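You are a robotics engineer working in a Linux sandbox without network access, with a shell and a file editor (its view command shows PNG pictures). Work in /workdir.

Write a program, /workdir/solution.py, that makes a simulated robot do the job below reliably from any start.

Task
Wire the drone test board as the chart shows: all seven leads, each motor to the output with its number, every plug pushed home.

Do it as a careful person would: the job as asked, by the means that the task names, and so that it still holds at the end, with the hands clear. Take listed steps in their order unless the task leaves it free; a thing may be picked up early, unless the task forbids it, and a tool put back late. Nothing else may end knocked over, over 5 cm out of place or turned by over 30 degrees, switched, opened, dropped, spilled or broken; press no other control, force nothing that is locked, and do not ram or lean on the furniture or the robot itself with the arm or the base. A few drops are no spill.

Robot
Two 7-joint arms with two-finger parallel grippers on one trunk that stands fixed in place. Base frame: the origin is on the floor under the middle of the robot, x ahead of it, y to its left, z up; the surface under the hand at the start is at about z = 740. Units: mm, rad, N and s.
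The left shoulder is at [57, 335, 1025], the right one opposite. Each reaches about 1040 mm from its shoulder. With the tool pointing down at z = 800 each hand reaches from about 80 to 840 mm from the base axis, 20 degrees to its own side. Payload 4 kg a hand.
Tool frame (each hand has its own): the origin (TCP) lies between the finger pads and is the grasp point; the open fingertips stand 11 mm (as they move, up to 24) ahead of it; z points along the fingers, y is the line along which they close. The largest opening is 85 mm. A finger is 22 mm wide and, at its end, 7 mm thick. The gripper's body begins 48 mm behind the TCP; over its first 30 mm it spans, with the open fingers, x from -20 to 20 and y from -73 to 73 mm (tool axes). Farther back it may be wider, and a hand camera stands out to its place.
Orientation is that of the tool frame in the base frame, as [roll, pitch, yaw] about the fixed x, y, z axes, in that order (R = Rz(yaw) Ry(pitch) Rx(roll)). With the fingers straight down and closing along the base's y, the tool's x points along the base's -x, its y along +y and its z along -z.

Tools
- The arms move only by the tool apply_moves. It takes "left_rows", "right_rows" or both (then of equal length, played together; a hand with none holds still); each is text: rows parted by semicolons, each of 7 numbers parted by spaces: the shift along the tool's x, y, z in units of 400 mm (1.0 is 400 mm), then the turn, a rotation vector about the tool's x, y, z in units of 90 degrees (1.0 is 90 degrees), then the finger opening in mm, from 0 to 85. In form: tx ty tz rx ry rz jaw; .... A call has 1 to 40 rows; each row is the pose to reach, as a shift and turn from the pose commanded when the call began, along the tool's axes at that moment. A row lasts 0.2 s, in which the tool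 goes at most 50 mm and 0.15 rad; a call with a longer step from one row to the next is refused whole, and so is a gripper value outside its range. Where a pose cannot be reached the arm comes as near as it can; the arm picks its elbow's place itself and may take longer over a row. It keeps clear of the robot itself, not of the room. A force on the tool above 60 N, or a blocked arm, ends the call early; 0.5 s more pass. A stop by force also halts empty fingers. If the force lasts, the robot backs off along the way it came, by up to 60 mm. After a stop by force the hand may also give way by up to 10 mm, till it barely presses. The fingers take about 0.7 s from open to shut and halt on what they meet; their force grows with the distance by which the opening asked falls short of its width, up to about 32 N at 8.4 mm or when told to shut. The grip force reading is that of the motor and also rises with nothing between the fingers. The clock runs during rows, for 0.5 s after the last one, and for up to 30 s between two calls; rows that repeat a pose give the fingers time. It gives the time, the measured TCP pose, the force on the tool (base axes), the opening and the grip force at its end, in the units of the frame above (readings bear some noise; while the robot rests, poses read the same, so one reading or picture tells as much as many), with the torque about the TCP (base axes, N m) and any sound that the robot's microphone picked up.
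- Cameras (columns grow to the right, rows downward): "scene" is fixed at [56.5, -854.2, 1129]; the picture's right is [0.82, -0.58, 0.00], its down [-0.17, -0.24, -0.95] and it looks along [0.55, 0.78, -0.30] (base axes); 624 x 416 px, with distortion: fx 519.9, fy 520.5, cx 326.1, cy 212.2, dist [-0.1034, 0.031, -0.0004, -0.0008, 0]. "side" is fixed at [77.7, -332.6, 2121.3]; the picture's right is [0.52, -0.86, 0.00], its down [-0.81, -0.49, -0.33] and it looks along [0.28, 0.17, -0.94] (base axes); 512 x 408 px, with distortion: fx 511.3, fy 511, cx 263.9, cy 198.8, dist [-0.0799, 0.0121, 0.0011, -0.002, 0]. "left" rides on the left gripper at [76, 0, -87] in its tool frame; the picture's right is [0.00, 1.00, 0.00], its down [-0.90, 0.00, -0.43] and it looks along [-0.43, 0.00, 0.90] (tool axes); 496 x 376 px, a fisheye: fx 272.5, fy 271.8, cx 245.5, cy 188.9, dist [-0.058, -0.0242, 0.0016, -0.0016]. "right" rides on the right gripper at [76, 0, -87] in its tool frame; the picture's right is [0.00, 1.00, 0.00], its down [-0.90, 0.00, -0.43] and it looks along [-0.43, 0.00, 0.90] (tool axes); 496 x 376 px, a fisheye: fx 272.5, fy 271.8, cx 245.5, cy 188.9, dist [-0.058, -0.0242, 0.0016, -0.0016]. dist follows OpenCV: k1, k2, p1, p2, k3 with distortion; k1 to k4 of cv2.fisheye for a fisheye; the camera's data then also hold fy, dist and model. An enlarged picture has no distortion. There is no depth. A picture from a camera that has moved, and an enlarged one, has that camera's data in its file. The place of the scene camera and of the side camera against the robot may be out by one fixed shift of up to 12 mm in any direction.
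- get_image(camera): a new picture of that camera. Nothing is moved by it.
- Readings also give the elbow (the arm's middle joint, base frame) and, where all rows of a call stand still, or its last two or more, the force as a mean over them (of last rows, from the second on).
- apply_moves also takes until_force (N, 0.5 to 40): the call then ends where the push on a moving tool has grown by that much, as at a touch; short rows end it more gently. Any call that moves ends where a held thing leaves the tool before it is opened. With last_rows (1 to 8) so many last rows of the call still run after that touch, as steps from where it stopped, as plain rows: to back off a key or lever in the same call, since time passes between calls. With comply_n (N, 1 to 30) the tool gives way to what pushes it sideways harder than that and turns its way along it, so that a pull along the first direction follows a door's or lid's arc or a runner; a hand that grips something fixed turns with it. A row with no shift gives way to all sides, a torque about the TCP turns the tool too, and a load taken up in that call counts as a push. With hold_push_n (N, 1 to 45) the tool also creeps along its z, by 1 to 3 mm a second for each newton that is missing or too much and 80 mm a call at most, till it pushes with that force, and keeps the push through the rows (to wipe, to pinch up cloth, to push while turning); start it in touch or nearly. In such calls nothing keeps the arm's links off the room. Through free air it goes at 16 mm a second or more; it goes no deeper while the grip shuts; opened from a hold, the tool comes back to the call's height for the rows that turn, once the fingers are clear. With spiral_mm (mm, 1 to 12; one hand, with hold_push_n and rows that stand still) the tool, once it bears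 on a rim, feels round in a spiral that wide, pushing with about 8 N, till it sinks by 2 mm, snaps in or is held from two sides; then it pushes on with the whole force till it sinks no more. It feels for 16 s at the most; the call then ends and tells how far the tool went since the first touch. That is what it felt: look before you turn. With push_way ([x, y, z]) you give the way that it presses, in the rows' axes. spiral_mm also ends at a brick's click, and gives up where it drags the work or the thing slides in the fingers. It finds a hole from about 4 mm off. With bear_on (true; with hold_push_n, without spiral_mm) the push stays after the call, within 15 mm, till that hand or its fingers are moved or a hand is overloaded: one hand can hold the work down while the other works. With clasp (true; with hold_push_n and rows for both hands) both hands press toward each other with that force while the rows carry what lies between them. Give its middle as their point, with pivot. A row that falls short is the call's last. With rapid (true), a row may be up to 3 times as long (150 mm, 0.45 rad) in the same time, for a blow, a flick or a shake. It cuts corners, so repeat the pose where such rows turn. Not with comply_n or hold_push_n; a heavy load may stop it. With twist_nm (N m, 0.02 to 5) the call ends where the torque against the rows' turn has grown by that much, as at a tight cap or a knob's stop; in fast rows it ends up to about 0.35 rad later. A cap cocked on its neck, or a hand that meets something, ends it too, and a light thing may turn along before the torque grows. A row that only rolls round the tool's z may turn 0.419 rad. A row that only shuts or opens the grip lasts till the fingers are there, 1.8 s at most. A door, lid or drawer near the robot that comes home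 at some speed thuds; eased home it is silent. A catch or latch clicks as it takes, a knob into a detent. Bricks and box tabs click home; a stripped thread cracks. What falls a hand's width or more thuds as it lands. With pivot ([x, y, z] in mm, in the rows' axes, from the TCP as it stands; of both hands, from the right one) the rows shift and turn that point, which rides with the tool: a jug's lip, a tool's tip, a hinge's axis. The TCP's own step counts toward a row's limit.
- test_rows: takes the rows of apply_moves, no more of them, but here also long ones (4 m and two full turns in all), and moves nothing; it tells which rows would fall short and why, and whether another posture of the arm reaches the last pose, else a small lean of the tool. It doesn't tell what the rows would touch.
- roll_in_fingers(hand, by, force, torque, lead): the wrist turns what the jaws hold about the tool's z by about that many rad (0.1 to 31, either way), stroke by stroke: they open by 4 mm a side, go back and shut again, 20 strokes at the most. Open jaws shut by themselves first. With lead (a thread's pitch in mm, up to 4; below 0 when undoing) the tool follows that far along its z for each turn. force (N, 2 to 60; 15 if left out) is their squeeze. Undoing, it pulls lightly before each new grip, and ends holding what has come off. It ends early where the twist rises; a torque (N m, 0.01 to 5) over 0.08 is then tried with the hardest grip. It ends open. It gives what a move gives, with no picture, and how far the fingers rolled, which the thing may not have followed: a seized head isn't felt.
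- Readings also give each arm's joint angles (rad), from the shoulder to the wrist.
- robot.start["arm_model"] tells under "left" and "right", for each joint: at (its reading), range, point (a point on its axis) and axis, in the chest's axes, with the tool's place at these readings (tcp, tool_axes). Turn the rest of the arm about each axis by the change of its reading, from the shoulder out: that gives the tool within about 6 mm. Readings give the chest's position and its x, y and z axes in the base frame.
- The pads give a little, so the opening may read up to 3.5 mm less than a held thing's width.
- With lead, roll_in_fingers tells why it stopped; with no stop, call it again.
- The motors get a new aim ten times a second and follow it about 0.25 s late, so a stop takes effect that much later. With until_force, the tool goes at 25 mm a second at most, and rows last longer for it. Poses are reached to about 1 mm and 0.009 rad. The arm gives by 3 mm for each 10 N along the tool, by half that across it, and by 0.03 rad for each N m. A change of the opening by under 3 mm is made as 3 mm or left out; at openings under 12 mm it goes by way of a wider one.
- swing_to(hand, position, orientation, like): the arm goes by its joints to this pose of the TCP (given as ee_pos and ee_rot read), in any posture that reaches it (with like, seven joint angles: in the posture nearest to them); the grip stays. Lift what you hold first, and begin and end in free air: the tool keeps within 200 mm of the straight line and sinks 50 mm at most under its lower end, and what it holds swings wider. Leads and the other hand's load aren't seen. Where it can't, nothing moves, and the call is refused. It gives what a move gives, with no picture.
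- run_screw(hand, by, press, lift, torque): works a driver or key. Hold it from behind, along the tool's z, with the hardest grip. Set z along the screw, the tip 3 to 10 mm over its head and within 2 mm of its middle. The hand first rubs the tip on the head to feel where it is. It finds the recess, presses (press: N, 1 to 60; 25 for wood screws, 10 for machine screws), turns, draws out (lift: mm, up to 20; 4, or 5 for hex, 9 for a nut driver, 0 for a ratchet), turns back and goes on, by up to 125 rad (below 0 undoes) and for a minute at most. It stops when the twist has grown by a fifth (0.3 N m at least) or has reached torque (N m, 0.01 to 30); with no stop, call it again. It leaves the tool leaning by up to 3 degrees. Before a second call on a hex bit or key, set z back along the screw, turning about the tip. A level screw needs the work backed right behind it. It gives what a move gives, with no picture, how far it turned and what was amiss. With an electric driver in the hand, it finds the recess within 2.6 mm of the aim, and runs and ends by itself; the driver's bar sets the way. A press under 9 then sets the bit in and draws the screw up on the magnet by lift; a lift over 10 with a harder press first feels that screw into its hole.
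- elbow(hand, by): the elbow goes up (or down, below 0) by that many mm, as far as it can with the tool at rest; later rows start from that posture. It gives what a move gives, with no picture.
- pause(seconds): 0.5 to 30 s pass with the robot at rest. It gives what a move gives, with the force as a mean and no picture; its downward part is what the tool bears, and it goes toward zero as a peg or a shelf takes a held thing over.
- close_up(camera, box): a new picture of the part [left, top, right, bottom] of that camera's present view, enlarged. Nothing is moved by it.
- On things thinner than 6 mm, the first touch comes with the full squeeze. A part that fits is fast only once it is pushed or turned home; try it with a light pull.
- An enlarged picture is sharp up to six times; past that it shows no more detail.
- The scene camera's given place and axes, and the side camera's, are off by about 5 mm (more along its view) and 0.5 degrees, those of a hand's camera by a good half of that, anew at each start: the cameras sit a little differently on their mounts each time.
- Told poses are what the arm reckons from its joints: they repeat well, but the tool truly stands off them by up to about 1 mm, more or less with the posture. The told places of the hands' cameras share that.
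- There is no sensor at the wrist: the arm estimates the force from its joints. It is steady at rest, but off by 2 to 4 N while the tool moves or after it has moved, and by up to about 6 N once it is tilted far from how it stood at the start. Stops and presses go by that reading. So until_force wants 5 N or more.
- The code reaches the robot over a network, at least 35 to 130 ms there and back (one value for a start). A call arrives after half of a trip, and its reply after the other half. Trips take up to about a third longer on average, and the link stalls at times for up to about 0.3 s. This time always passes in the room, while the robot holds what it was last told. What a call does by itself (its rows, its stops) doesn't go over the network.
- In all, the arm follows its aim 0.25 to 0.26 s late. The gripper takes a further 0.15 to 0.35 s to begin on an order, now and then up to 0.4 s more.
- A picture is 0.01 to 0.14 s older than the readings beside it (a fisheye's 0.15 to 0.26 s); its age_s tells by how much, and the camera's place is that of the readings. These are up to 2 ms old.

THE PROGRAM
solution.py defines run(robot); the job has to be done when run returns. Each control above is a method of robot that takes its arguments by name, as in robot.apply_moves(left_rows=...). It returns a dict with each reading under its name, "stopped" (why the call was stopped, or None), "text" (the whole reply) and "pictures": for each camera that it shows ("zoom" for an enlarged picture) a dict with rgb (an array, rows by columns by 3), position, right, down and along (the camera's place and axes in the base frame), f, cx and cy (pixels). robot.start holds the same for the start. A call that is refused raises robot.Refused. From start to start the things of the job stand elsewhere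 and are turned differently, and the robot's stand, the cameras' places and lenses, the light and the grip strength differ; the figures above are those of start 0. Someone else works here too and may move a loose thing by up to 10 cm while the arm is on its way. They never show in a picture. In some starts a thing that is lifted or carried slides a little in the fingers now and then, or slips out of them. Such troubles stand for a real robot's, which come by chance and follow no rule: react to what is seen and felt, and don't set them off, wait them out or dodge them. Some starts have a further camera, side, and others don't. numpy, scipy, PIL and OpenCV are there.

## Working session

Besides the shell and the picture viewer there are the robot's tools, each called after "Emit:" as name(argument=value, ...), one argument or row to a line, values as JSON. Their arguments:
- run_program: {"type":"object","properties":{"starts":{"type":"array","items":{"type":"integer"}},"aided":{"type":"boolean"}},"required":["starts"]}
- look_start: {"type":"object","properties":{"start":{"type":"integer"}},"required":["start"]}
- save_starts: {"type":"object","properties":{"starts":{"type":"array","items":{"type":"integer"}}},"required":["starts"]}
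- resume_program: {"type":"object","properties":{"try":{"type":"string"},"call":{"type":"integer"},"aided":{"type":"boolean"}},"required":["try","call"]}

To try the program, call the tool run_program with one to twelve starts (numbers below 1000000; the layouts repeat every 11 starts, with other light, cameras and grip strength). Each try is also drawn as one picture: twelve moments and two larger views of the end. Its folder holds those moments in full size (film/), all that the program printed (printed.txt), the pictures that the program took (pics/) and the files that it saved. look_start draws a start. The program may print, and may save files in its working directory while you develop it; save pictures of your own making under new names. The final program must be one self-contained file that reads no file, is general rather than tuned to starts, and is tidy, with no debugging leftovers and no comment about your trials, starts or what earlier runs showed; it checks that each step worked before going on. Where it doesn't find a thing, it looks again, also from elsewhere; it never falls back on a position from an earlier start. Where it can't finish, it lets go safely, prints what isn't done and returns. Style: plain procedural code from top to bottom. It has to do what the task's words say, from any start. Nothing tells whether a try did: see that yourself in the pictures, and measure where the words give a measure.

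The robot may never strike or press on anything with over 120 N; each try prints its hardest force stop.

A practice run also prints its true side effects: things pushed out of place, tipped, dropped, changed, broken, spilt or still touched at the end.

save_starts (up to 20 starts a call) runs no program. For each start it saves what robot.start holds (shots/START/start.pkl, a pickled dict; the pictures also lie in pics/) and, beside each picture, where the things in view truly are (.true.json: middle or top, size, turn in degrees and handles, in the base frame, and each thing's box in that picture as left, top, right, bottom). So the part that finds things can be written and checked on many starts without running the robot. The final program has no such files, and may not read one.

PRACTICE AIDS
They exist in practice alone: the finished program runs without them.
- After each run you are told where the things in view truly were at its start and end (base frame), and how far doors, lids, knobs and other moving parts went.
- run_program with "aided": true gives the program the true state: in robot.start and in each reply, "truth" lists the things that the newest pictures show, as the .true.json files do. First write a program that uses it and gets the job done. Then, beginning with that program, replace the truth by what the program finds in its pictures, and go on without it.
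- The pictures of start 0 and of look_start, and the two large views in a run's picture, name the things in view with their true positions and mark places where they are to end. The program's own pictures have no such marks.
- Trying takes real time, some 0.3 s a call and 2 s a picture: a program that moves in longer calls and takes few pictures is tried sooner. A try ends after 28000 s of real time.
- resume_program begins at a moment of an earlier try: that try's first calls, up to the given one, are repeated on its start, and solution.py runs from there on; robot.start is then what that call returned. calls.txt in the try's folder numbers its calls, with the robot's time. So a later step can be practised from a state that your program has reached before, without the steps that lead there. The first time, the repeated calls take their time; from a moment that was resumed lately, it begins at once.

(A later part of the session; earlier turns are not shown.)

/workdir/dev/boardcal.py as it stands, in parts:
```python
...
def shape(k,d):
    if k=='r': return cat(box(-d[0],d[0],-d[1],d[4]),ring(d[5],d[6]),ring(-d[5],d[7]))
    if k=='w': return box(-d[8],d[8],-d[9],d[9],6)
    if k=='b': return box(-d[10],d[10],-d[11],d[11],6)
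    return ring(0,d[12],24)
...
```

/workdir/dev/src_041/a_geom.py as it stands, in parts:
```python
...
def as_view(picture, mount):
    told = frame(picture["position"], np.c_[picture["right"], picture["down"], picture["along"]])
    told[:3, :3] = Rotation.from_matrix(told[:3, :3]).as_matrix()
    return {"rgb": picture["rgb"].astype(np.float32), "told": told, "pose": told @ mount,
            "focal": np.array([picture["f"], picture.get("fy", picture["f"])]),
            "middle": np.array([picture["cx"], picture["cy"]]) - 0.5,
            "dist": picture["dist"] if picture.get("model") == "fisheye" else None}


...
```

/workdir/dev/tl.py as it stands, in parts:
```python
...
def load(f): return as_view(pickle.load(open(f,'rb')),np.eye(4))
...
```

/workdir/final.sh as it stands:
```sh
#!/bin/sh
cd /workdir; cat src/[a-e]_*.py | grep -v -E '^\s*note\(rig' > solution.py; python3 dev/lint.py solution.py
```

Emit:
run_program(
  starts=[5000,5001,5002,5003,5004,5005,5006,5007,5008,5009,5010,5011],
)

```text
start 5000: the program ran to its end; ended at 1212 s after 728 calls; force stops 0; side effects: none; picture: runs/041_start5000/film.png
truly, at the start (base frame, mm): red power lead middle [645.0, 238.0, 743.0]; yellow power plug middle [505.0, 204.0, 745.0], turned -73.0 degrees; yellow power plug middle [787.0, 257.0, 745.0], turned -86.0 degrees; red power lead middle [557.0, -303.0, 743.0]; yellow power plug middle [413.0, -304.0, 745.0], turned -90.0 degrees; yellow power plug middle [701.0, -302.0, 745.0], turned -90.0 degrees; red power lead middle [576.0, 240.0, 746.0]; yellow power plug middle [433.0, 253.0, 745.0], turned -90.0 degrees; yellow power plug middle [715.0, 205.0, 746.0], turned -109.0 degrees; red power lead middle [675.0, -353.0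, 743.0]; yellow power plug middle [532.0, -340.0, 745.0], turned -95.0 degrees; yellow power plug middle [818.0, -367.0, 745.0], turned -95.0 degrees; black barrel lead middle [656.0, 306.0, 743.0]; black barrel plug middle [516.0, 273.0, 745.0], turned -77.0 degrees; black barrel plug middle [796.0, 338.0, 745.0], turned -77.0 degrees; blue network lead middle [680.0, -419.0, 744.0]
truly, at the end (base frame, mm): red power lead middle [580.0, -139.0, 851.0]; yellow power plug middle [615.0, -106.0, 789.0], turned 90.0 degrees; yellow power plug middle [551.0, -178.0, 789.0], turned 90.0 degrees; red power lead middle [664.0, 47.0, 867.0]; yellow power plug middle [659.0, 6.0, 789.0], turned 90.0 degrees; yellow power plug middle [659.0, 78.0, 789.0], turned 90.0 degrees; red power lead middle [670.0, -144.0, 865.0]; yellow power plug middle [659.0, -106.0, 789.0], turned 90.0 degrees; yellow power plug middle [660.0, -178.0, 789.0], turned 90.0 degrees; red power lead middle [562.0, 41.0, 846.0]; yellow power plug middle [615.0, 6.0, 789.0], turned 90.0 degrees; yellow power plug middle [551.0, 78.0, 789.0], turned 90.0 degrees; black barrel lead middle [604.0, -53.0, 866.0]; black barrel plug middle [553.0, -50.0, 789.0], turned 90.0 degrees; black barrel plug middle [637.0, -50.0, 789.0], turned 90.0 degrees; blue network lead middle [597.0, 24.0, 856.0]
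OUT 2 to MOTOR 2: stopped in row 7 (right hand): the held thing left the tool
USB to CAMERA: the right hand ended 30 mm and 5 degrees short of its goal
USB to CAMERA: the right hand ended 17 mm and 6 degrees short of its goal
LAN to SCANNER: stopped in row 14 (right hand): the held thing left the tool
LAN to SCANNER: stopped in row 9 (right hand): the held thing left the tool
All seven leads are plugged in.

start 5001: the program ran to its end; ended at 1040 s after 625 calls; force stops 0; side effects: none; picture: runs/041_start5001/film.png
truly, at the start (base frame, mm): red power lead middle [632.0, 176.0, 743.0]; yellow power plug middle [488.0, 174.0, 745.0], turned -84.0 degrees; yellow power plug middle [775.0, 163.0, 745.0], turned -98.0 degrees; red power lead middle [659.0, -321.0, 743.0]; yellow power plug middle [521.0, -281.0, 745.0], turned -103.0 degrees; yellow power plug middle [798.0, -360.0, 745.0], turned -102.0 degrees; red power lead middle [597.0, 213.0, 743.0]; yellow power plug middle [453.0, 215.0, 745.0], turned -91.0 degrees; yellow power plug middle [741.0, 210.0, 745.0], turned -91.0 degrees; red power lead middle [646.0, -339.0, 746.0]; yellow power plug middle [510.0, -383.0, 745.0], turned -78.0 degrees; yellow power plug middle [770.0, -268.0, 746.0], turned -53.0 degrees; black barrel lead middle [667.0, 318.0, 743.0]; black barrel plug middle [526.0, 287.0, 745.0], turned -75.0 degrees; black barrel plug middle [807.0, 347.0, 745.0], turned -78.0 degrees; blue network lead middle [629.0, -439.0, 744.0]
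truly, at the end (base frame, mm): red power lead middle [591.0, 38.0, 864.0]; yellow power plug middle [551.0, 78.0, 789.0], turned 90.0 degrees; yellow power plug middle [615.0, 6.0, 789.0], turned 90.0 degrees; red power lead middle [663.0, 47.0, 867.0]; yellow power plug middle [659.0, 6.0, 789.0], turned 90.0 degrees; yellow power plug middle [659.0, 78.0, 789.0], turned 90.0 degrees; red power lead middle [585.0, -140.0, 858.0]; yellow power plug middle [615.0, -106.0, 789.0], turned 90.0 degrees; yellow power plug middle [551.0, -178.0, 789.0], turned 90.0 degrees; red power lead middle [667.0, -141.0, 867.0]; yellow power plug middle [659.0, -178.0, 789.0], turned 90.0 degrees; yellow power plug middle [659.0, -106.0, 789.0], turned 90.0 degrees; black barrel lead middle [604.0, -53.0, 866.0]; black barrel plug middle [553.0, -50.0, 789.0], turned 90.0 degrees; black barrel plug middle [637.0, -50.0, 789.0], turned 90.0 degrees; blue network lead middle [581.0, 35.0, 866.0]
All seven leads are plugged in.

start 5002: the program ran to its end; ended at 1022 s after 629 calls; force stops 0; side effects: none; picture: runs/041_start5002/film.png
truly, at the start (base frame, mm): red power lead middle [668.0, 196.0, 745.0]; yellow power plug middle [525.0, 203.0, 746.0], turned -99.0 degrees; yellow power plug middle [812.0, 198.0, 745.0], turned -89.0 degrees; red power lead middle [593.0, -275.0, 744.0]; yellow power plug middle [451.0, -254.0, 745.0], turned -99.0 degrees; yellow power plug middle [736.0, -294.0, 748.0], turned -97.0 degrees; red power lead middle [593.0, 201.0, 743.0]; yellow power plug middle [457.0, 156.0, 745.0], turned -78.0 degrees; yellow power plug middle [727.0, 255.0, 745.0], turned -70.0 degrees; red power lead middle [671.0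, -299.0, 743.0]; yellow power plug middle [528.0, -290.0, 745.0], turned -88.0 degrees; yellow power plug middle [812.0, -329.0, 745.0], turned -105.0 degrees; black barrel lead middle [650.0, 348.0, 743.0]; black barrel plug middle [511.0, 383.0, 745.0], turned -106.0 degrees; black barrel plug middle [787.0, 305.0, 745.0], turned -111.0 degrees; blue network lead middle [636.0, -388.0, 744.0]
truly, at the end (base frame, mm): red power lead middle [675.0, 47.0, 864.0]; yellow power plug middle [659.0, 78.0, 789.0], turned 90.0 degrees; yellow power plug middle [659.0, 6.0, 789.0], turned 90.0 degrees; red power lead middle [563.0, 39.0, 845.0]; yellow power plug middle [615.0, 6.0, 789.0], turned 90.0 degrees; yellow power plug middle [551.0, 78.0, 789.0], turned 90.0 degrees; red power lead middle [671.0, -141.0, 865.0]; yellow power plug middle [659.0, -106.0, 789.0], turned 90.0 degrees; yellow power plug middle [659.0, -178.0, 789.0], turned 90.0 degrees; red power lead middle [588.0, -138.0, 865.0]; yellow power plug middle [551.0, -178.0, 789.0], turned 90.0 degrees; yellow power plug middle [615.0, -106.0, 789.0], turned 90.0 degrees; black barrel lead middle [604.0, -52.0, 866.0]; black barrel plug middle [553.0, -50.0, 789.0], turned 90.0 degrees; black barrel plug middle [637.0, -50.0, 789.0], turned 90.0 degrees; blue network lead middle [582.0, 34.0, 865.0]
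All seven leads are plugged in.

start 5003: the program ran to its end; ended at 998 s after 619 calls; force stops 0; side effects: none; picture: runs/041_start5003/film.png
truly, at the start (base frame, mm): red power lead middle [564.0, 193.0, 743.0]; yellow power plug middle [420.0, 203.0, 745.0], turned -94.0 degrees; yellow power plug middle [708.0, 183.0, 745.0], turned -94.0 degrees; red power lead middle [643.0, -325.0, 743.0]; yellow power plug middle [500.0, -309.0, 745.0], turned -97.0 degrees; yellow power plug middle [787.0, -342.0, 745.0], turned -96.0 degrees; red power lead middle [634.0, 213.0, 743.0]; yellow power plug middle [490.0, 218.0, 745.0], turned -92.0 degrees; yellow power plug middle [778.0, 208.0, 745.0], turned -92.0 degrees; red power lead middle [580.0, -350.0, 743.0]; yellow power plug middle [436.0, -348.0, 745.0], turned -91.0 degrees; yellow power plug middle [724.0, -353.0, 745.0], turned -91.0 degrees; black barrel lead middle [697.0, 292.0, 743.0]; black barrel plug middle [553.0, 293.0, 745.0], turned -90.0 degrees; black barrel plug middle [840.0, 291.0, 745.0], turned -90.0 degrees; blue network lead middle [647.0, -426.0, 744.0]
truly, at the end (base frame, mm): red power lead middle [675.0, 46.0, 864.0]; yellow power plug middle [659.0, 78.0, 789.0], turned 90.0 degrees; yellow power plug middle [659.0, 6.0, 789.0], turned 90.0 degrees; red power lead middle [563.0, 40.0, 845.0]; yellow power plug middle [615.0, 6.0, 789.0], turned 90.0 degrees; yellow power plug middle [551.0, 78.0, 789.0], turned 90.0 degrees; red power lead middle [587.0, -140.0, 859.0]; yellow power plug middle [615.0, -106.0, 789.0], turned 90.0 degrees; yellow power plug middle [551.0, -178.0, 789.0], turned 90.0 degrees; red power lead middle [667.0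, -141.0, 867.0]; yellow power plug middle [659.0, -178.0, 789.0], turned 90.0 degrees; yellow power plug middle [659.0, -106.0, 789.0], turned 90.0 degrees; black barrel lead middle [603.0, -54.0, 866.0]; black barrel plug middle [553.0, -50.0, 789.0], turned 90.0 degrees; black barrel plug middle [637.0, -50.0, 789.0], turned 90.0 degrees; blue network lead middle [582.0, 34.0, 865.0]
All seven leads are plugged in.

start 5004: the program ran to its end; ended at 1008 s after 619 calls; force stops 0; side effects: none; picture: runs/041_start5004/film.png
truly, at the start (base frame, mm): red power lead middle [558.0, 186.0, 743.0]; yellow power plug middle [415.0, 165.0, 745.0], turned -82.0 degrees; yellow power plug middle [701.0, 206.0, 745.0], turned -82.0 degrees; red power lead middle [571.0, -273.0, 743.0]; yellow power plug middle [428.0, -263.0, 745.0], turned -94.0 degrees; yellow power plug middle [715.0, -284.0, 745.0], turned -94.0 degrees; red power lead middle [625.0, 241.0, 743.0]; yellow power plug middle [481.0, 246.0, 745.0], turned -92.0 degrees; yellow power plug middle [769.0, 235.0, 745.0], turned -92.0 degrees; red power lead middle [630.0, -328.0, 745.0]; yellow power plug middle [493.0, -371.0, 745.0], turned -71.0 degrees; yellow power plug middle [770.0, -293.0, 745.0], turned -78.0 degrees; black barrel lead middle [582.0, 291.0, 743.0]; black barrel plug middle [438.0, 289.0, 745.0], turned -89.0 degrees; black barrel plug middle [726.0, 293.0, 745.0], turned -89.0 degrees; blue network lead middle [629.0, -333.0, 744.0]
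truly, at the end (base frame, mm): red power lead middle [675.0, 48.0, 863.0]; yellow power plug middle [659.0, 78.0, 789.0], turned 90.0 degrees; yellow power plug middle [659.0, 6.0, 789.0], turned 90.0 degrees; red power lead middle [575.0, 41.0, 864.0]; yellow power plug middle [615.0, 6.0, 789.0], turned 90.0 degrees; yellow power plug middle [551.0, 78.0, 789.0], turned 90.0 degrees; red power lead middle [668.0, -145.0, 865.0]; yellow power plug middle [659.0, -106.0, 789.0], turned 90.0 degrees; yellow power plug middle [659.0, -178.0, 789.0], turned 90.0 degrees; red power lead middle [587.0, -138.0, 865.0]; yellow power plug middle [551.0, -178.0, 789.0], turned 90.0 degrees; yellow power plug middle [615.0, -106.0, 789.0], turned 90.0 degrees; black barrel lead middle [603.0, -53.0, 866.0]; black barrel plug middle [553.0, -50.0, 789.0], turned 90.0 degrees; black barrel plug middle [637.0, -50.0, 789.0], turned 90.0 degrees; blue network lead middle [582.0, 34.0, 865.0]
All seven leads are plugged in.

start 5005: the program ran to its end; ended at 1013 s after 623 calls; force stops 0; side effects: none; picture: runs/041_start5005/film.png
truly, at the start (base frame, mm): red power lead middle [605.0, 208.0, 745.0]; yellow power plug middle [461.0, 210.0, 745.0], turned -92.0 degrees; yellow power plug middle [749.0, 210.0, 746.0], turned -89.0 degrees; red power lead middle [558.0, -275.0, 743.0]; yellow power plug middle [414.0, -281.0, 745.0], turned -88.0 degrees; yellow power plug middle [702.0, -269.0, 745.0], turned -88.0 degrees; red power lead middle [666.0, 209.0, 743.0]; yellow power plug middle [533.0, 262.0, 745.0], turned -111.0 degrees; yellow power plug middle [799.0, 154.0, 745.0], turned -112.0 degrees; red power lead middle [583.0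, -324.0, 743.0]; yellow power plug middle [439.0, -327.0, 745.0], turned -89.0 degrees; yellow power plug middle [727.0, -322.0, 745.0], turned -89.0 degrees; black barrel lead middle [611.0, 283.0, 743.0]; black barrel plug middle [467.0, 290.0, 745.0], turned -92.0 degrees; black barrel plug middle [755.0, 277.0, 745.0], turned -92.0 degrees; blue network lead middle [625.0, -417.0, 744.0]
truly, at the end (base frame, mm): red power lead middle [674.0, 47.0, 864.0]; yellow power plug middle [659.0, 78.0, 789.0], turned 90.0 degrees; yellow power plug middle [659.0, 6.0, 789.0], turned 90.0 degrees; red power lead middle [564.0, 43.0, 849.0]; yellow power plug middle [615.0, 6.0, 789.0], turned 90.0 degrees; yellow power plug middle [551.0, 78.0, 789.0], turned 90.0 degrees; red power lead middle [589.0, -139.0, 856.0]; yellow power plug middle [615.0, -106.0, 789.0], turned 90.0 degrees; yellow power plug middle [551.0, -178.0, 789.0], turned 90.0 degrees; red power lead middle [666.0, -140.0, 867.0]; yellow power plug middle [659.0, -178.0, 789.0], turned 90.0 degrees; yellow power plug middle [659.0, -106.0, 789.0], turned 90.0 degrees; black barrel lead middle [603.0, -52.0, 866.0]; black barrel plug middle [553.0, -50.0, 789.0], turned 90.0 degrees; black barrel plug middle [637.0, -50.0, 789.0], turned 90.0 degrees; blue network lead middle [582.0, 34.0, 865.0]
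All seven leads are plugged in.

start 5006: the program ran to its end; ended at 1136 s after 659 calls; force stops 0; side effects: none; picture: runs/041_start5006/film.png
truly, at the start (base frame, mm): red power lead middle [601.0, 167.0, 743.0]; yellow power plug middle [457.0, 182.0, 745.0], turned -96.0 degrees; yellow power plug middle [744.0, 153.0, 745.0], turned -96.0 degrees; red power lead middle [692.0, -321.0, 746.0]; yellow power plug middle [549.0, -303.0, 746.0], turned -98.0 degrees; yellow power plug middle [835.0, -332.0, 745.0], turned -92.0 degrees; red power lead middle [602.0, 245.0, 743.0]; yellow power plug middle [458.0, 252.0, 745.0], turned -93.0 degrees; yellow power plug middle [746.0, 238.0, 745.0], turned -93.0 degrees; red power lead middle [658.0, -321.0, 743.0]; yellow power plug middle [521.0, -364.0, 745.0], turned -78.0 degrees; yellow power plug middle [791.0, -265.0, 745.0], turned -67.0 degrees; black barrel lead middle [679.0, 307.0, 743.0]; black barrel plug middle [535.0, 317.0, 745.0], turned -94.0 degrees; black barrel plug middle [822.0, 298.0, 745.0], turned -94.0 degrees; blue network lead middle [587.0, -395.0, 744.0]
truly, at the end (base frame, mm): red power lead middle [591.0, 39.0, 865.0]; yellow power plug middle [551.0, 78.0, 789.0], turned 90.0 degrees; yellow power plug middle [615.0, 6.0, 789.0], turned 90.0 degrees; red power lead middle [588.0, -140.0, 866.0]; yellow power plug middle [551.0, -178.0, 789.0], turned 90.0 degrees; yellow power plug middle [614.0, -106.0, 789.0], turned 90.0 degrees; red power lead middle [672.0, 42.0, 865.0]; yellow power plug middle [659.0, 78.0, 789.0], turned 90.0 degrees; yellow power plug middle [659.0, 6.0, 789.0], turned 90.0 degrees; red power lead middle [689.0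, -143.0, 852.0]; yellow power plug middle [659.0, -178.0, 789.0], turned 90.0 degrees; yellow power plug middle [659.0, -106.0, 789.0], turned 90.0 degrees; black barrel lead middle [604.0, -53.0, 866.0]; black barrel plug middle [553.0, -50.0, 789.0], turned 90.0 degrees; black barrel plug middle [637.0, -50.0, 789.0], turned 90.0 degrees; blue network lead middle [576.0, 38.0, 865.0]
OUT 1 to MOTOR 1: stopped in row 5 (right hand): the held thing left the tool
LAN to SCANNER: stopped in row 15 (right hand): the held thing left the tool
All seven leads are plugged in.

start 5007: the program ran to its end; ended at 1023 s after 622 calls; force stops 0; side effects: none; picture: runs/041_start5007/film.png
truly, at the start (base frame, mm): red power lead middle [577.0, 186.0, 743.0]; yellow power plug middle [434.0, 168.0, 745.0], turned -83.0 degrees; yellow power plug middle [720.0, 204.0, 745.0], turned -83.0 degrees; red power lead middle [665.0, -270.0, 743.0]; yellow power plug middle [521.0, -272.0, 745.0], turned -89.0 degrees; yellow power plug middle [809.0, -269.0, 745.0], turned -89.0 degrees; red power lead middle [682.0, 261.0, 743.0]; yellow power plug middle [538.0, 253.0, 745.0], turned -87.0 degrees; yellow power plug middle [826.0, 268.0, 745.0], turned -87.0 degrees; red power lead middle [697.0, -349.0, 743.0]; yellow power plug middle [554.0, -368.0, 745.0], turned -83.0 degrees; yellow power plug middle [840.0, -331.0, 745.0], turned -83.0 degrees; black barrel lead middle [573.0, 342.0, 743.0]; black barrel plug middle [439.0, 392.0, 745.0], turned -108.0 degrees; black barrel plug middle [708.0, 293.0, 745.0], turned -107.0 degrees; blue network lead middle [594.0, -316.0, 744.0]
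truly, at the end (base frame, mm): red power lead middle [587.0, -143.0, 859.0]; yellow power plug middle [615.0, -106.0, 789.0], turned 90.0 degrees; yellow power plug middle [551.0, -178.0, 789.0], turned 90.0 degrees; red power lead middle [669.0, -144.0, 866.0]; yellow power plug middle [659.0, -178.0, 789.0], turned 90.0 degrees; yellow power plug middle [659.0, -106.0, 789.0], turned 90.0 degrees; red power lead middle [674.0, 45.0, 864.0]; yellow power plug middle [659.0, 78.0, 789.0], turned 90.0 degrees; yellow power plug middle [659.0, 6.0, 789.0], turned 90.0 degrees; red power lead middle [562.0, 40.0, 845.0]; yellow power plug middle [615.0, 6.0, 789.0], turned 90.0 degrees; yellow power plug middle [551.0, 78.0, 789.0], turned 90.0 degrees; black barrel lead middle [604.0, -51.0, 866.0]; black barrel plug middle [553.0, -50.0, 789.0], turned 90.0 degrees; black barrel plug middle [637.0, -50.0, 789.0], turned 90.0 degrees; blue network lead middle [582.0, 33.0, 865.0]
All seven leads are plugged in.

start 5008: the program ran to its end; ended at 1083 s after 631 calls; force stops 0; side effects: none; picture: runs/041_start5008/film.png
truly, at the start (base frame, mm): red power lead middle [655.0, 216.0, 743.0]; yellow power plug middle [516.0, 180.0, 745.0], turned -75.0 degrees; yellow power plug middle [795.0, 253.0, 745.0], turned -75.0 degrees; red power lead middle [578.0, -279.0, 743.0]; yellow power plug middle [435.0, -296.0, 745.0], turned -83.0 degrees; yellow power plug middle [721.0, -261.0, 745.0], turned -83.0 degrees; red power lead middle [665.0, 286.0, 744.0]; yellow power plug middle [525.0, 253.0, 746.0], turned -74.0 degrees; yellow power plug middle [806.0, 315.0, 745.0], turned -78.0 degrees; red power lead middle [548.0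, -342.0, 743.0]; yellow power plug middle [405.0, -356.0, 745.0], turned -84.0 degrees; yellow power plug middle [691.0, -328.0, 745.0], turned -84.0 degrees; black barrel lead middle [569.0, 219.0, 743.0]; black barrel plug middle [425.0, 221.0, 745.0], turned -91.0 degrees; black barrel plug middle [712.0, 214.0, 746.0], turned -95.0 degrees; blue network lead middle [680.0, -396.0, 744.0]
truly, at the end (base frame, mm): red power lead middle [672.0, -138.0, 864.0]; yellow power plug middle [659.0, -106.0, 789.0], turned 90.0 degrees; yellow power plug middle [659.0, -178.0, 789.0], turned 90.0 degrees; red power lead middle [562.0, 40.0, 845.0]; yellow power plug middle [615.0, 6.0, 789.0], turned 90.0 degrees; yellow power plug middle [551.0, 78.0, 789.0], turned 90.0 degrees; red power lead middle [588.0, -139.0, 857.0]; yellow power plug middle [615.0, -106.0, 789.0], turned 90.0 degrees; yellow power plug middle [551.0, -178.0, 789.0], turned 90.0 degrees; red power lead middle [661.0, 47.0, 867.0]; yellow power plug middle [659.0, 6.0, 789.0], turned 90.0 degrees; yellow power plug middle [659.0, 78.0, 789.0], turned 90.0 degrees; black barrel lead middle [604.0, -53.0, 866.0]; black barrel plug middle [553.0, -50.0, 789.0], turned 90.0 degrees; black barrel plug middle [637.0, -50.0, 789.0], turned 90.0 degrees; blue network lead middle [583.0, 33.0, 865.0]
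All seven leads are plugged in.

start 5009: the program ran to its end; ended at 1010 s after 625 calls; force stops 0; side effects: none; picture: runs/041_start5009/film.png
truly, at the start (base frame, mm): red power lead middle [548.0, 176.0, 743.0]; yellow power plug middle [404.0, 186.0, 745.0], turned -94.0 degrees; yellow power plug middle [691.0, 166.0, 745.0], turned -94.0 degrees; red power lead middle [646.0, -308.0, 743.0]; yellow power plug middle [507.0, -269.0, 745.0], turned -106.0 degrees; yellow power plug middle [785.0, -347.0, 745.0], turned -106.0 degrees; red power lead middle [567.0, 238.0, 743.0]; yellow power plug middle [423.0, 230.0, 745.0], turned -87.0 degrees; yellow power plug middle [711.0, 245.0, 745.0], turned -87.0 degrees; red power lead middle [554.0, -345.0, 743.0]; yellow power plug middle [410.0, -345.0, 745.0], turned -90.0 degrees; yellow power plug middle [698.0, -345.0, 745.0], turned -90.0 degrees; black barrel lead middle [567.0, 288.0, 743.0]; black barrel plug middle [423.0, 286.0, 745.0], turned -89.0 degrees; black barrel plug middle [711.0, 291.0, 745.0], turned -89.0 degrees; blue network lead middle [674.0, -434.0, 744.0]
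truly, at the end (base frame, mm): red power lead middle [593.0, 41.0, 864.0]; yellow power plug middle [551.0, 78.0, 789.0], turned 90.0 degrees; yellow power plug middle [615.0, 6.0, 789.0], turned 90.0 degrees; red power lead middle [590.0, -141.0, 865.0]; yellow power plug middle [551.0, -178.0, 789.0], turned 90.0 degrees; yellow power plug middle [615.0, -106.0, 789.0], turned 90.0 degrees; red power lead middle [673.0, 45.0, 865.0]; yellow power plug middle [659.0, 78.0, 789.0], turned 90.0 degrees; yellow power plug middle [659.0, 6.0, 789.0], turned 90.0 degrees; red power lead middle [670.0, -144.0, 866.0]; yellow power plug middle [659.0, -178.0, 789.0], turned 90.0 degrees; yellow power plug middle [659.0, -106.0, 789.0], turned 90.0 degrees; black barrel lead middle [604.0, -51.0, 866.0]; black barrel plug middle [553.0, -50.0, 789.0], turned 90.0 degrees; black barrel plug middle [637.0, -50.0, 789.0], turned 90.0 degrees; blue network lead middle [579.0, 38.0, 865.0]
All seven leads are plugged in.

start 5010: the program ran to its end; ended at 1061 s after 621 calls; force stops 0; side effects: none; picture: runs/041_start5010/film.png
truly, at the start (base frame, mm): red power lead middle [575.0, 179.0, 743.0]; yellow power plug middle [431.0, 173.0, 745.0], turned -88.0 degrees; yellow power plug middle [719.0, 185.0, 745.0], turned -88.0 degrees; red power lead middle [630.0, -283.0, 743.0]; yellow power plug middle [488.0, -307.0, 745.0], turned -80.0 degrees; yellow power plug middle [772.0, -259.0, 745.0], turned -80.0 degrees; red power lead middle [647.0, 275.0, 743.0]; yellow power plug middle [503.0, 269.0, 745.0], turned -88.0 degrees; yellow power plug middle [791.0, 281.0, 745.0], turned -88.0 degrees; red power lead middle [678.0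, -371.0, 743.0]; yellow power plug middle [534.0, -376.0, 745.0], turned -88.0 degrees; yellow power plug middle [822.0, -367.0, 745.0], turned -88.0 degrees; black barrel lead middle [552.0, 289.0, 743.0]; black barrel plug middle [409.0, 280.0, 745.0], turned -86.0 degrees; black barrel plug middle [695.0, 298.0, 745.0], turned -86.0 degrees; blue network lead middle [690.0, -422.0, 744.0]
truly, at the end (base frame, mm): red power lead middle [592.0, 39.0, 864.0]; yellow power plug middle [551.0, 78.0, 789.0], turned 90.0 degrees; yellow power plug middle [615.0, 6.0, 789.0], turned 90.0 degrees; red power lead middle [662.0, 48.0, 867.0]; yellow power plug middle [659.0, 6.0, 789.0], turned 90.0 degrees; yellow power plug middle [659.0, 78.0, 789.0], turned 90.0 degrees; red power lead middle [589.0, -138.0, 855.0]; yellow power plug middle [615.0, -106.0, 789.0], turned 90.0 degrees; yellow power plug middle [551.0, -178.0, 789.0], turned 90.0 degrees; red power lead middle [667.0, -141.0, 867.0]; yellow power plug middle [659.0, -178.0, 789.0], turned 90.0 degrees; yellow power plug middle [659.0, -106.0, 789.0], turned 90.0 degrees; black barrel lead middle [603.0, -54.0, 866.0]; black barrel plug middle [553.0, -50.0, 789.0], turned 89.0 degrees; black barrel plug middle [637.0, -50.0, 789.0], turned 90.0 degrees; blue network lead middle [579.0, 37.0, 865.0]
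All seven leads are plugged in.

start 5011: the program ran to its end; ended at 1180 s after 688 calls; force stops 0; side effects: none; picture: runs/041_start5011/film.png
truly, at the start (base frame, mm): red power lead middle [645.0, 238.0, 743.0]; yellow power plug middle [505.0, 204.0, 745.0], turned -73.0 degrees; yellow power plug middle [788.0, 257.0, 745.0], turned -86.0 degrees; red power lead middle [557.0, -303.0, 743.0]; yellow power plug middle [413.0, -304.0, 745.0], turned -90.0 degrees; yellow power plug middle [701.0, -302.0, 745.0], turned -90.0 degrees; red power lead middle [576.0, 240.0, 746.0]; yellow power plug middle [433.0, 253.0, 745.0], turned -90.0 degrees; yellow power plug middle [715.0, 205.0, 746.0], turned -109.0 degrees; red power lead middle [675.0, -354.0, 743.0]; yellow power plug middle [531.0, -340.0, 745.0], turned -95.0 degrees; yellow power plug middle [818.0, -367.0, 745.0], turned -95.0 degrees; black barrel lead middle [657.0, 305.0, 743.0]; black barrel plug middle [517.0, 273.0, 745.0], turned -77.0 degrees; black barrel plug middle [797.0, 338.0, 745.0], turned -77.0 degrees; blue network lead middle [680.0, -420.0, 744.0]
truly, at the end (base frame, mm): red power lead middle [613.0, -153.0, 827.0]; yellow power plug middle [615.0, -106.0, 789.0], turned 90.0 degrees; yellow power plug middle [551.0, -178.0, 789.0], turned 90.0 degrees; red power lead middle [689.0, -146.0, 847.0]; yellow power plug middle [659.0, -178.0, 789.0], turned 90.0 degrees; yellow power plug middle [659.0, -106.0, 789.0], turned 90.0 degrees; red power lead middle [674.0, 43.0, 865.0]; yellow power plug middle [659.0, 78.0, 789.0], turned 90.0 degrees; yellow power plug middle [659.0, 6.0, 789.0], turned 90.0 degrees; red power lead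 middle [559.0, 38.0, 845.0]; yellow power plug middle [615.0, 6.0, 789.0], turned 90.0 degrees; yellow power plug middle [551.0, 78.0, 789.0], turned 90.0 degrees; black barrel lead middle [603.0, -53.0, 867.0]; black barrel plug middle [553.0, -50.0, 789.0], turned 90.0 degrees; black barrel plug middle [636.0, -50.0, 790.0], turned 90.0 degrees; blue network lead middle [582.0, 34.0, 865.0]
OUT 1 to MOTOR 1: stopped in row 5 (left hand): the held thing left the tool
OUT 4 to MOTOR 4: stopped in row 1 (right hand): the held thing left the tool
USB to CAMERA: stopped in row 14 (left hand): the held thing left the tool
All seven leads are plugged in.
```

```bash
cd /workdir; ls runs/041_start5000; ls runs/041_start5000/pics | tail -8; ls runs/041_start5000/film; sed -n 1,3p runs/041_start5000/calls.txt | cut -c1-200; grep -n -i -E "short|stopped|left the" runs/041_start5000/calls.txt | cut -c1-220 | head -20; cat runs/041_start5000/printed.txt | tail -12 | cut -c1-200
```

```text
calls.txt
film
film.png
pics
printed.txt
solution.py
778_zoom.json
778_zoom.png
779_zoom.json
779_zoom.png
780_zoom.json
780_zoom.png
781_zoom.json
781_zoom.png
00_0s.png
01_50s.png
02_89s.png
03_137s.png
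04_195s.png
05_279s.png
06_390s.png
07_545s.png
08_753s.png
09_891s.png
10_1043s.png
11_1212s.png
1 0.1 s get_image
2 0.1 s get_image
3 12.0 s swing_to
OUT 2 to MOTOR 2: stopped in row 7 (right hand): the held thing left the tool
USB to CAMERA: the right hand ended 30 mm and 5 degrees short of its goal
USB to CAMERA: the right hand ended 17 mm and 6 degrees short of its goal
LAN to SCANNER: stopped in row 14 (right hand): the held thing left the tool
LAN to SCANNER: stopped in row 9 (right hand): the held thing left the tool
All seven leads are plugged in.
```

```bash
cd /workdir; cat > dev/ends.py <<'E'
import sys,glob,json,cv2,numpy as np
T={'USB':(553,-96,790),'CAM':(607,-178,790),'LAN':(553,-4,790),'SCAN':(607,78,790)}
rows=[]
for d in sys.argv[1:]:
    F=sorted(glob.glob(d+'/pics/*_zoom.json'),key=lambda f:int(f.split('/')[-1].split('_')[0]))[-48:]
    J=[json.load(open(f)) for f in F]; row=[]
    for k,p in T.items():
        best=None
        for f,j in zip(F,J):
            v=np.array(p)-j['position']; v=v/np.linalg.norm(v)
            c=np.array([v@j['right'],v@j['down'],v@j['along']]); im=None
            u=c[:2]/c[2]*j['f']+[j['cx'],j['cy']]
            w=j.get('width') or cv2.imread(f[:-4]+'png').shape[1]; h=j.get('height') or w
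            if np.hypot(u[0]-w/2,u[1]-h/2)<0.08*w:
                side=abs(v[1]) if k in('CAM','SCAN') else abs(v[0])
                if best is None or side>best[0]: best=(side,f)
        im=cv2.imread(best[1][:-4]+'png') if best else np.zeros((160,160,3),np.uint8)
        im=cv2.resize(im,(160,160),interpolation=cv2.INTER_AREA); cv2.putText(im,d.split('start')[1]+' '+k,(2,12),0,0.4,(0,255,255),1); row.append(im)
    rows.append(np.hstack(row))
if len(rows)%2: rows.append(0*rows[0])
cv2.imwrite('v/a.png',np.vstack([np.hstack(rows[i:i+2]) for i in range(0,len(rows),2)]))
E
python3 dev/ends.py runs/041_start*; head -c 500 runs/041_start5000/pics/781_zoom.json
```

```text
{"position": [508.9, -109.2, 1111.9], "right": [0.0013, 1.0, -0.0003], "down": [0.9018, -0.001, 0.4321], "along": [0.4321, -0.0008, -0.9018], "f": 1272.3, "cx": 557.7, "cy": 703.7, "age_s": 0.175}
```

View /workdir/v/a.png

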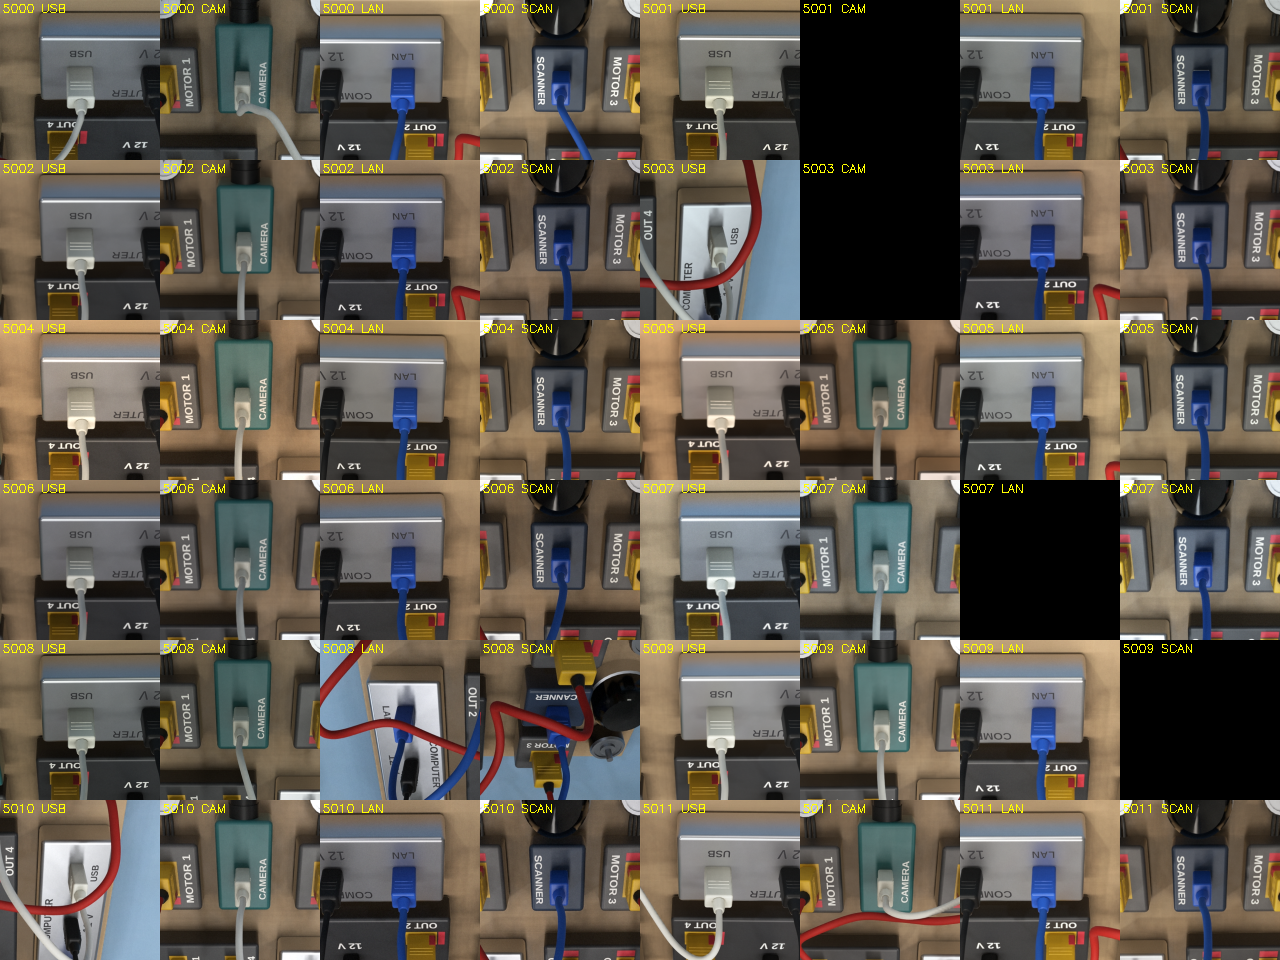

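```bash
cd /workdir; sed -i 's/<0.08\*w/<0.2*w/' dev/ends.py; python3 dev/ends.py runs/041_start5001 runs/041_start5003 runs/041_start5007 runs/041_start5009; awk '$2>800 && $2<1010' runs/041_start5000/calls.txt | grep -v close_up | awk '{printf "%s:%s:%s ",$1,$2,substr($4,1,5)}'; ls runs/041_start5000/pics | grep -c png
```

```text
467:802.2:apply 470:812.6:apply 471:819.1:pause 475:823.3:apply 478:832.4:apply 480:834.2:apply 481:835.8:apply 483:837.3:elbow 484:842.5:apply 485:843.8:apply 486:845.1:apply 487:846.5:apply 488:849.2:apply 489:855.8:pause 493:860.0:apply 496:871.8:apply 497:878.3:pause 501:882.6:apply 504:891.0:elbow 505:893.1:apply 507:895.0:apply 508:896.7:apply 510:899.9:apply 511:905.1:apply 512:908.6:apply 513:910.4:elbow 516:912.6:apply 517:914.5:apply 518:916.3:apply 520:918.4:apply 521:919.4:apply 522:920.3:apply 523:921.2:apply 524:922.3:apply 525:924.0:apply 526:925.9:apply 527:928.4:apply 528:931.9:apply 529:933.4:apply 530:935.5:apply 532:937.7:apply 533:938.6:apply 534:939.6:apply 535:940.5:apply 536:941.5:apply 537:942.6:apply 538:944.5:apply 539:948.0:apply 540:949.6:elbow 541:951.0:apply 542:951.0:get_i 543:951.6:get_i 544:953.6:apply 545:955.6:apply 547:957.8:apply 548:959.6:apply 549:960.7:apply 550:963.8:apply 551:968.6:apply 552:972.9:apply 553:979.5:pause 557:982.9:elbow 558:985.0:apply 561:987.7:elbow 562:989.4:apply 563:991.3:apply 565:993.2:apply 566:994.9:apply 568:1000.8:apply 569:1002.3:apply 570:1003.7:apply 571:1006.4:apply 245
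```

View /workdir/v/a.png

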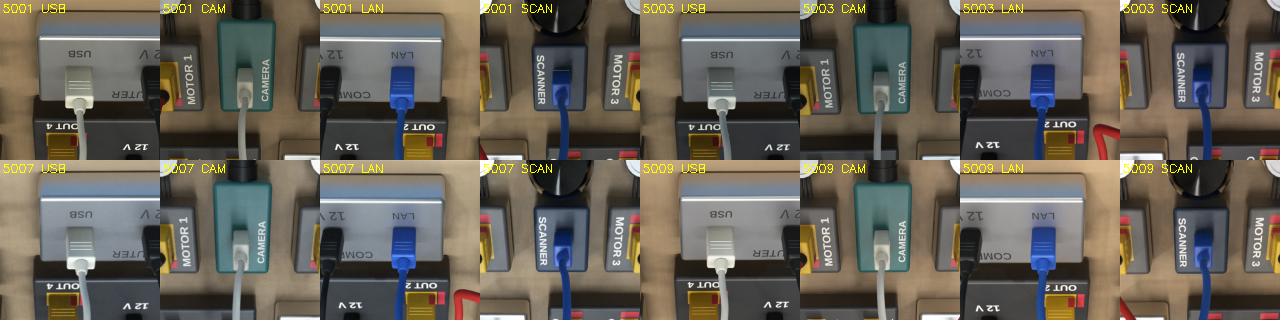

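```bash
cd /workdir; awk '$1>395 && $1<472' runs/041_start5000/calls.txt | awk '{printf "%s:%s:%s ",$1,$2,substr($4,1,3)}'; echo; python3 - <<'E'
import glob,json,cv2,numpy as np
F=sorted(glob.glob('runs/041_start5000/pics/*.json'),key=lambda f:int(f.split('/')[-1].split('_')[0]))
for f in F:
    n=int(f.split('/')[-1].split('_')[0])
    if 440<n<560:
        j=json.load(open(f)); print(f.split('/')[-1][:-5],np.round(j['position']).astype(int),end='; ')
E
```

```text
396:678.1:clo 397:680.1:elb 398:680.1:clo 399:682.7:app 400:684.4:app 401:686.2:app 402:686.2:clo 403:688.4:app 404:689.3:app 405:690.3:app 406:691.2:app 407:692.1:app 408:693.1:app 409:694.0:app 410:695.2:app 411:696.9:app 412:699.5:app 413:701.7:app 414:704.6:app 415:704.7:clo 416:706.5:app 417:707.4:app 418:708.4:app 419:709.3:app 420:710.3:app 421:711.2:app 422:712.1:app 423:713.3:app 424:715.0:app 425:717.2:app 426:718.5:app 427:718.5:get 428:719.1:get 429:721.1:app 430:723.0:app 431:723.1:clo 432:725.2:app 433:726.7:app 434:727.9:app 435:731.0:app 436:735.4:app 437:739.7:app 438:746.2:pau 439:746.3:clo 440:746.5:clo 441:746.8:clo 442:749.6:elb 443:751.8:app 444:751.8:clo 445:752.9:clo 446:754.5:elb 447:756.2:app 448:758.1:app 449:758.2:clo 450:760.0:app 451:761.7:app 452:761.8:clo 453:767.6:app 454:769.1:pau 455:770.4:app 456:775.5:app 457:777.1:pau 458:778.8:elb 459:785.2:app 460:786.8:app 461:788.1:app 462:791.5:app 463:798.0:pau 464:798.1:clo 465:798.3:clo 466:798.6:clo 467:802.2:app 468:802.3:clo 469:803.6:clo 470:812.6:app 471:819.1:pau 
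442_zoom [ 392   87 1043]; 444_zoom [ 392  -88 1043]; 448_zoom [498   7 862]; 461_zoom [434  80 864]; 474_left [ 428  311 1053]; 475_right [ 429 -310 1052]; 478_zoom [340 385 932]; 486_zoom [ 492 -216  998]; 487_zoom [ 492 -216  998]; 488_zoom [ 492 -216  998]; 491_zoom [ 399 -216  999]; 492_zoom [ 400 -216  999]; 497_zoom [ 523 -162  915]; 500_zoom [ 514 -133  868]; 513_zoom [ 491 -216  998]; 514_zoom [ 491 -216  998]; 515_zoom [ 491 -216  998]; 517_zoom [ 399 -216  999]; 518_zoom [ 399 -216  999]; 521_zoom [ 491 -216  998]; 522_zoom [ 491 -216  998]; 523_zoom [ 491 -216  998]; 525_zoom [ 398 -216  998]; 526_zoom [ 399 -216  998]; 528_zoom [ 386 -153  883]; 531_zoom [ 394 -110  849]; 540_zoom [ 492  216 1077]; 541_zoom [ 492  216 1077]; 542_zoom [ 492  216 1077]; 544_zoom [ 398  216 1078]; 545_zoom [ 398  216 1078]; 548_zoom [ 492  216 1079]; 549_zoom [ 492  216 1079]; 550_zoom [ 492  216 1079]; 552_zoom [ 398  216 1079]; 553_zoom [ 398  216 1079]; 557_zoom [ 510  191 1005]; 
```

```bash
cd /workdir; grep -h "short of its goal" runs/03[6-9]_*/log.txt runs/040_*/log.txt | cut -c1-160; cat > solution.py <<'E'
def run(robot):
    print(robot.start["text"])
E
```

```text
t=396.0 c=186 TROUBLE the right hand ended 10 mm and 1 degrees short of its goal grip={'left': 'good', 'right': 'good'} stuck=1
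t=1402.4 c=653 TROUBLE the right hand ended 20 mm and 17 degrees short of its goal grip={'left': 'flat', 'right': None} stuck=2
t=2391.4 c=1142 TROUBLE the right hand ended 13 mm and 2 degrees short of its goal grip={'left': 'flat', 'right': None} stuck=0
t=2500.9 c=1189 TROUBLE the right hand ended 46 mm and 12 degrees short of its goal grip={'left': 'flat', 'right': None} stuck=1
t=4408.8 c=2078 TROUBLE the right hand ended 32 mm and 14 degrees short of its goal grip={'left': 'flat', 'right': None} stuck=0
t=4461.9 c=2100 TROUBLE the right hand ended 32 mm and 11 degrees short of its goal grip={'left': 'flat', 'right': None} stuck=1
t=4776.2 c=2235 TROUBLE the right hand ended 32 mm and 13 degrees short of its goal grip={'left': 'flat', 'right': None} stuck=0
t=4992.9 c=2323 TROUBLE the right hand ended 37 mm and 14 degrees short of its goal grip={'left': 'flat', 'right': None} stuck=0
t=5355.3 c=2494 TROUBLE the right hand ended 35 mm and 14 degrees short of its goal grip={'left': 'flat', 'right': None} stuck=0
t=5920.9 c=2735 TROUBLE the right hand ended 32 mm and 13 degrees short of its goal grip={'left': 'flat', 'right': None} stuck=0
t=6129.4 c=2818 TROUBLE the right hand ended 35 mm and 13 degrees short of its goal grip={'left': 'flat', 'right': None} stuck=0
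t=6416.4 c=2933 TROUBLE the right hand ended 38 mm and 13 degrees short of its goal grip={'left': 'flat', 'right': None} stuck=0
t=6625.1 c=3016 TROUBLE the right hand ended 36 mm and 13 degrees short of its goal grip={'left': 'flat', 'right': None} stuck=0
t=6676.8 c=3038 TROUBLE the right hand ended 44 mm and 11 degrees short of its goal grip={'left': 'flat', 'right': None} stuck=1
t=6729.8 c=3060 TROUBLE the right hand ended 35 mm and 14 degrees short of its goal grip={'left': 'flat', 'right': None} stuck=2
t=6870.9 c=3121 TROUBLE the right hand ended 30 mm and 13 degrees short of its goal grip={'left': 'flat', 'right': None} stuck=0
t=734.5 c=430 TROUBLE the left hand ended 8 mm and 1 degrees short of its goal grip={'left': None, 'right': None} stuck=0
t=191.6 c=90 TROUBLE the left hand ended 8 mm and 1 degrees short of its goal grip={'left': None, 'right': 'good'} stuck=0
t=285.4 c=142 TROUBLE the right hand ended 9 mm and 2 degrees short of its goal grip={'left': None, 'right': 'good'} stuck=0
```

Emit:
resume_program(
  try="041_start5000",
  call=453,
)

```text
start 5000: the program ran to its end; ended at 768 s after 0 calls; force stops 0; side effects: ib video a is still touched; ib video lead is still touched; picture: runs/042_start5000/film.png
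truly, at the start (base frame, mm): red power lead middle [645.0, 238.0, 743.0]; yellow power plug middle [505.0, 204.0, 745.0], turned -73.0 degrees; yellow power plug middle [787.0, 257.0, 745.0], turned -86.0 degrees; red power lead middle [557.0, -303.0, 743.0]; yellow power plug middle [413.0, -304.0, 745.0], turned -90.0 degrees; yellow power plug middle [701.0, -302.0, 745.0], turned -90.0 degrees; red power lead middle [576.0, 240.0, 746.0]; yellow power plug middle [433.0, 253.0, 745.0], turned -90.0 degrees; yellow power plug middle [715.0, 205.0, 746.0], turned -109.0 degrees; red power lead middle [675.0, -353.0, 743.0]; yellow power plug middle [532.0, -340.0, 745.0], turned -95.0 degrees; yellow power plug middle [818.0, -367.0, 745.0], turned -95.0 degrees; black barrel lead middle [656.0, 306.0, 743.0]; black barrel plug middle [516.0, 273.0, 745.0], turned -77.0 degrees; black barrel plug middle [796.0, 338.0, 745.0], turned -77.0 degrees; blue network lead middle [680.0, -419.0, 744.0]
truly, at the end (base frame, mm): red power lead middle [585.0, -142.0, 856.0]; yellow power plug middle [615.0, -106.0, 789.0], turned 90.0 degrees; yellow power plug middle [551.0, -178.0, 789.0], turned 90.0 degrees; red power lead middle [664.0, 47.0, 867.0]; yellow power plug middle [659.0, 6.0, 789.0], turned 90.0 degrees; yellow power plug middle [659.0, 78.0, 789.0], turned 90.0 degrees; red power lead middle [670.0, -144.0, 865.0]; yellow power plug middle [659.0, -106.0, 789.0], turned 90.0 degrees; yellow power plug middle [660.0, -178.0, 789.0], turned 90.0 degrees; red power lead middle [563.0, 42.0, 854.0]; yellow power plug middle [615.0, 6.0, 789.0], turned 90.0 degrees; yellow power plug middle [551.0, 78.0, 789.0], turned 90.0 degrees; black barrel lead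 middle [604.0, -53.0, 866.0]; black barrel plug middle [553.0, -50.0, 789.0], turned 90.0 degrees; black barrel plug middle [637.0, -50.0, 789.0], turned 90.0 degrees; blue network lead middle [680.0, -419.0, 744.0]
t: 767.6
left_ee_pos: [455.0, 92.7, 964.2]
left_ee_rot: [3.119, 0.824, 1.559]
left_force: [1.8, -0.4, 31.0]
left_wrist_torque: [-0.75, 0.09, -0.46]
left_gripper_width: 16.8
left_finger_force: 41.3
left_joint angles: [-0.773, 1.187, -1.651, 1.936, -2.368, -0.764, 0.595]
left_elbow: [329.1, 608.8, 1187.9]
right_ee_pos: [462.9, 43.1, 1157.2]
right_ee_rot: [-0.553, -0.773, -1.201]
right_force: [0.4, 1.8, -32.7]
right_wrist_torque: [0.15, -0.34, 0.25]
right_gripper_width: 2.0
right_finger_force: 41.2
right_joint angles: [-0.379, 1.703, -1.433, 2.152, 1.166, -0.873, 0.286]
right_elbow: [444.1, -494.0, 974.9]
left joints allow a turn about the tool's z of: [2.967, -4.189]
right joints allow a turn about the tool's z of: [4.014, -3.316]
chest position: [0.1, -0.0, 1024.9]
chest axes: [[1.0, 0.0, 0.0], [0.0, 1.0, 0.0], [0.0, 0.0, 1.0]]
```

```bash
cd /workdir; ./final.sh >/dev/null; cmp solution.py dev/clean_041.py && echo restored
```

```text
restored
```

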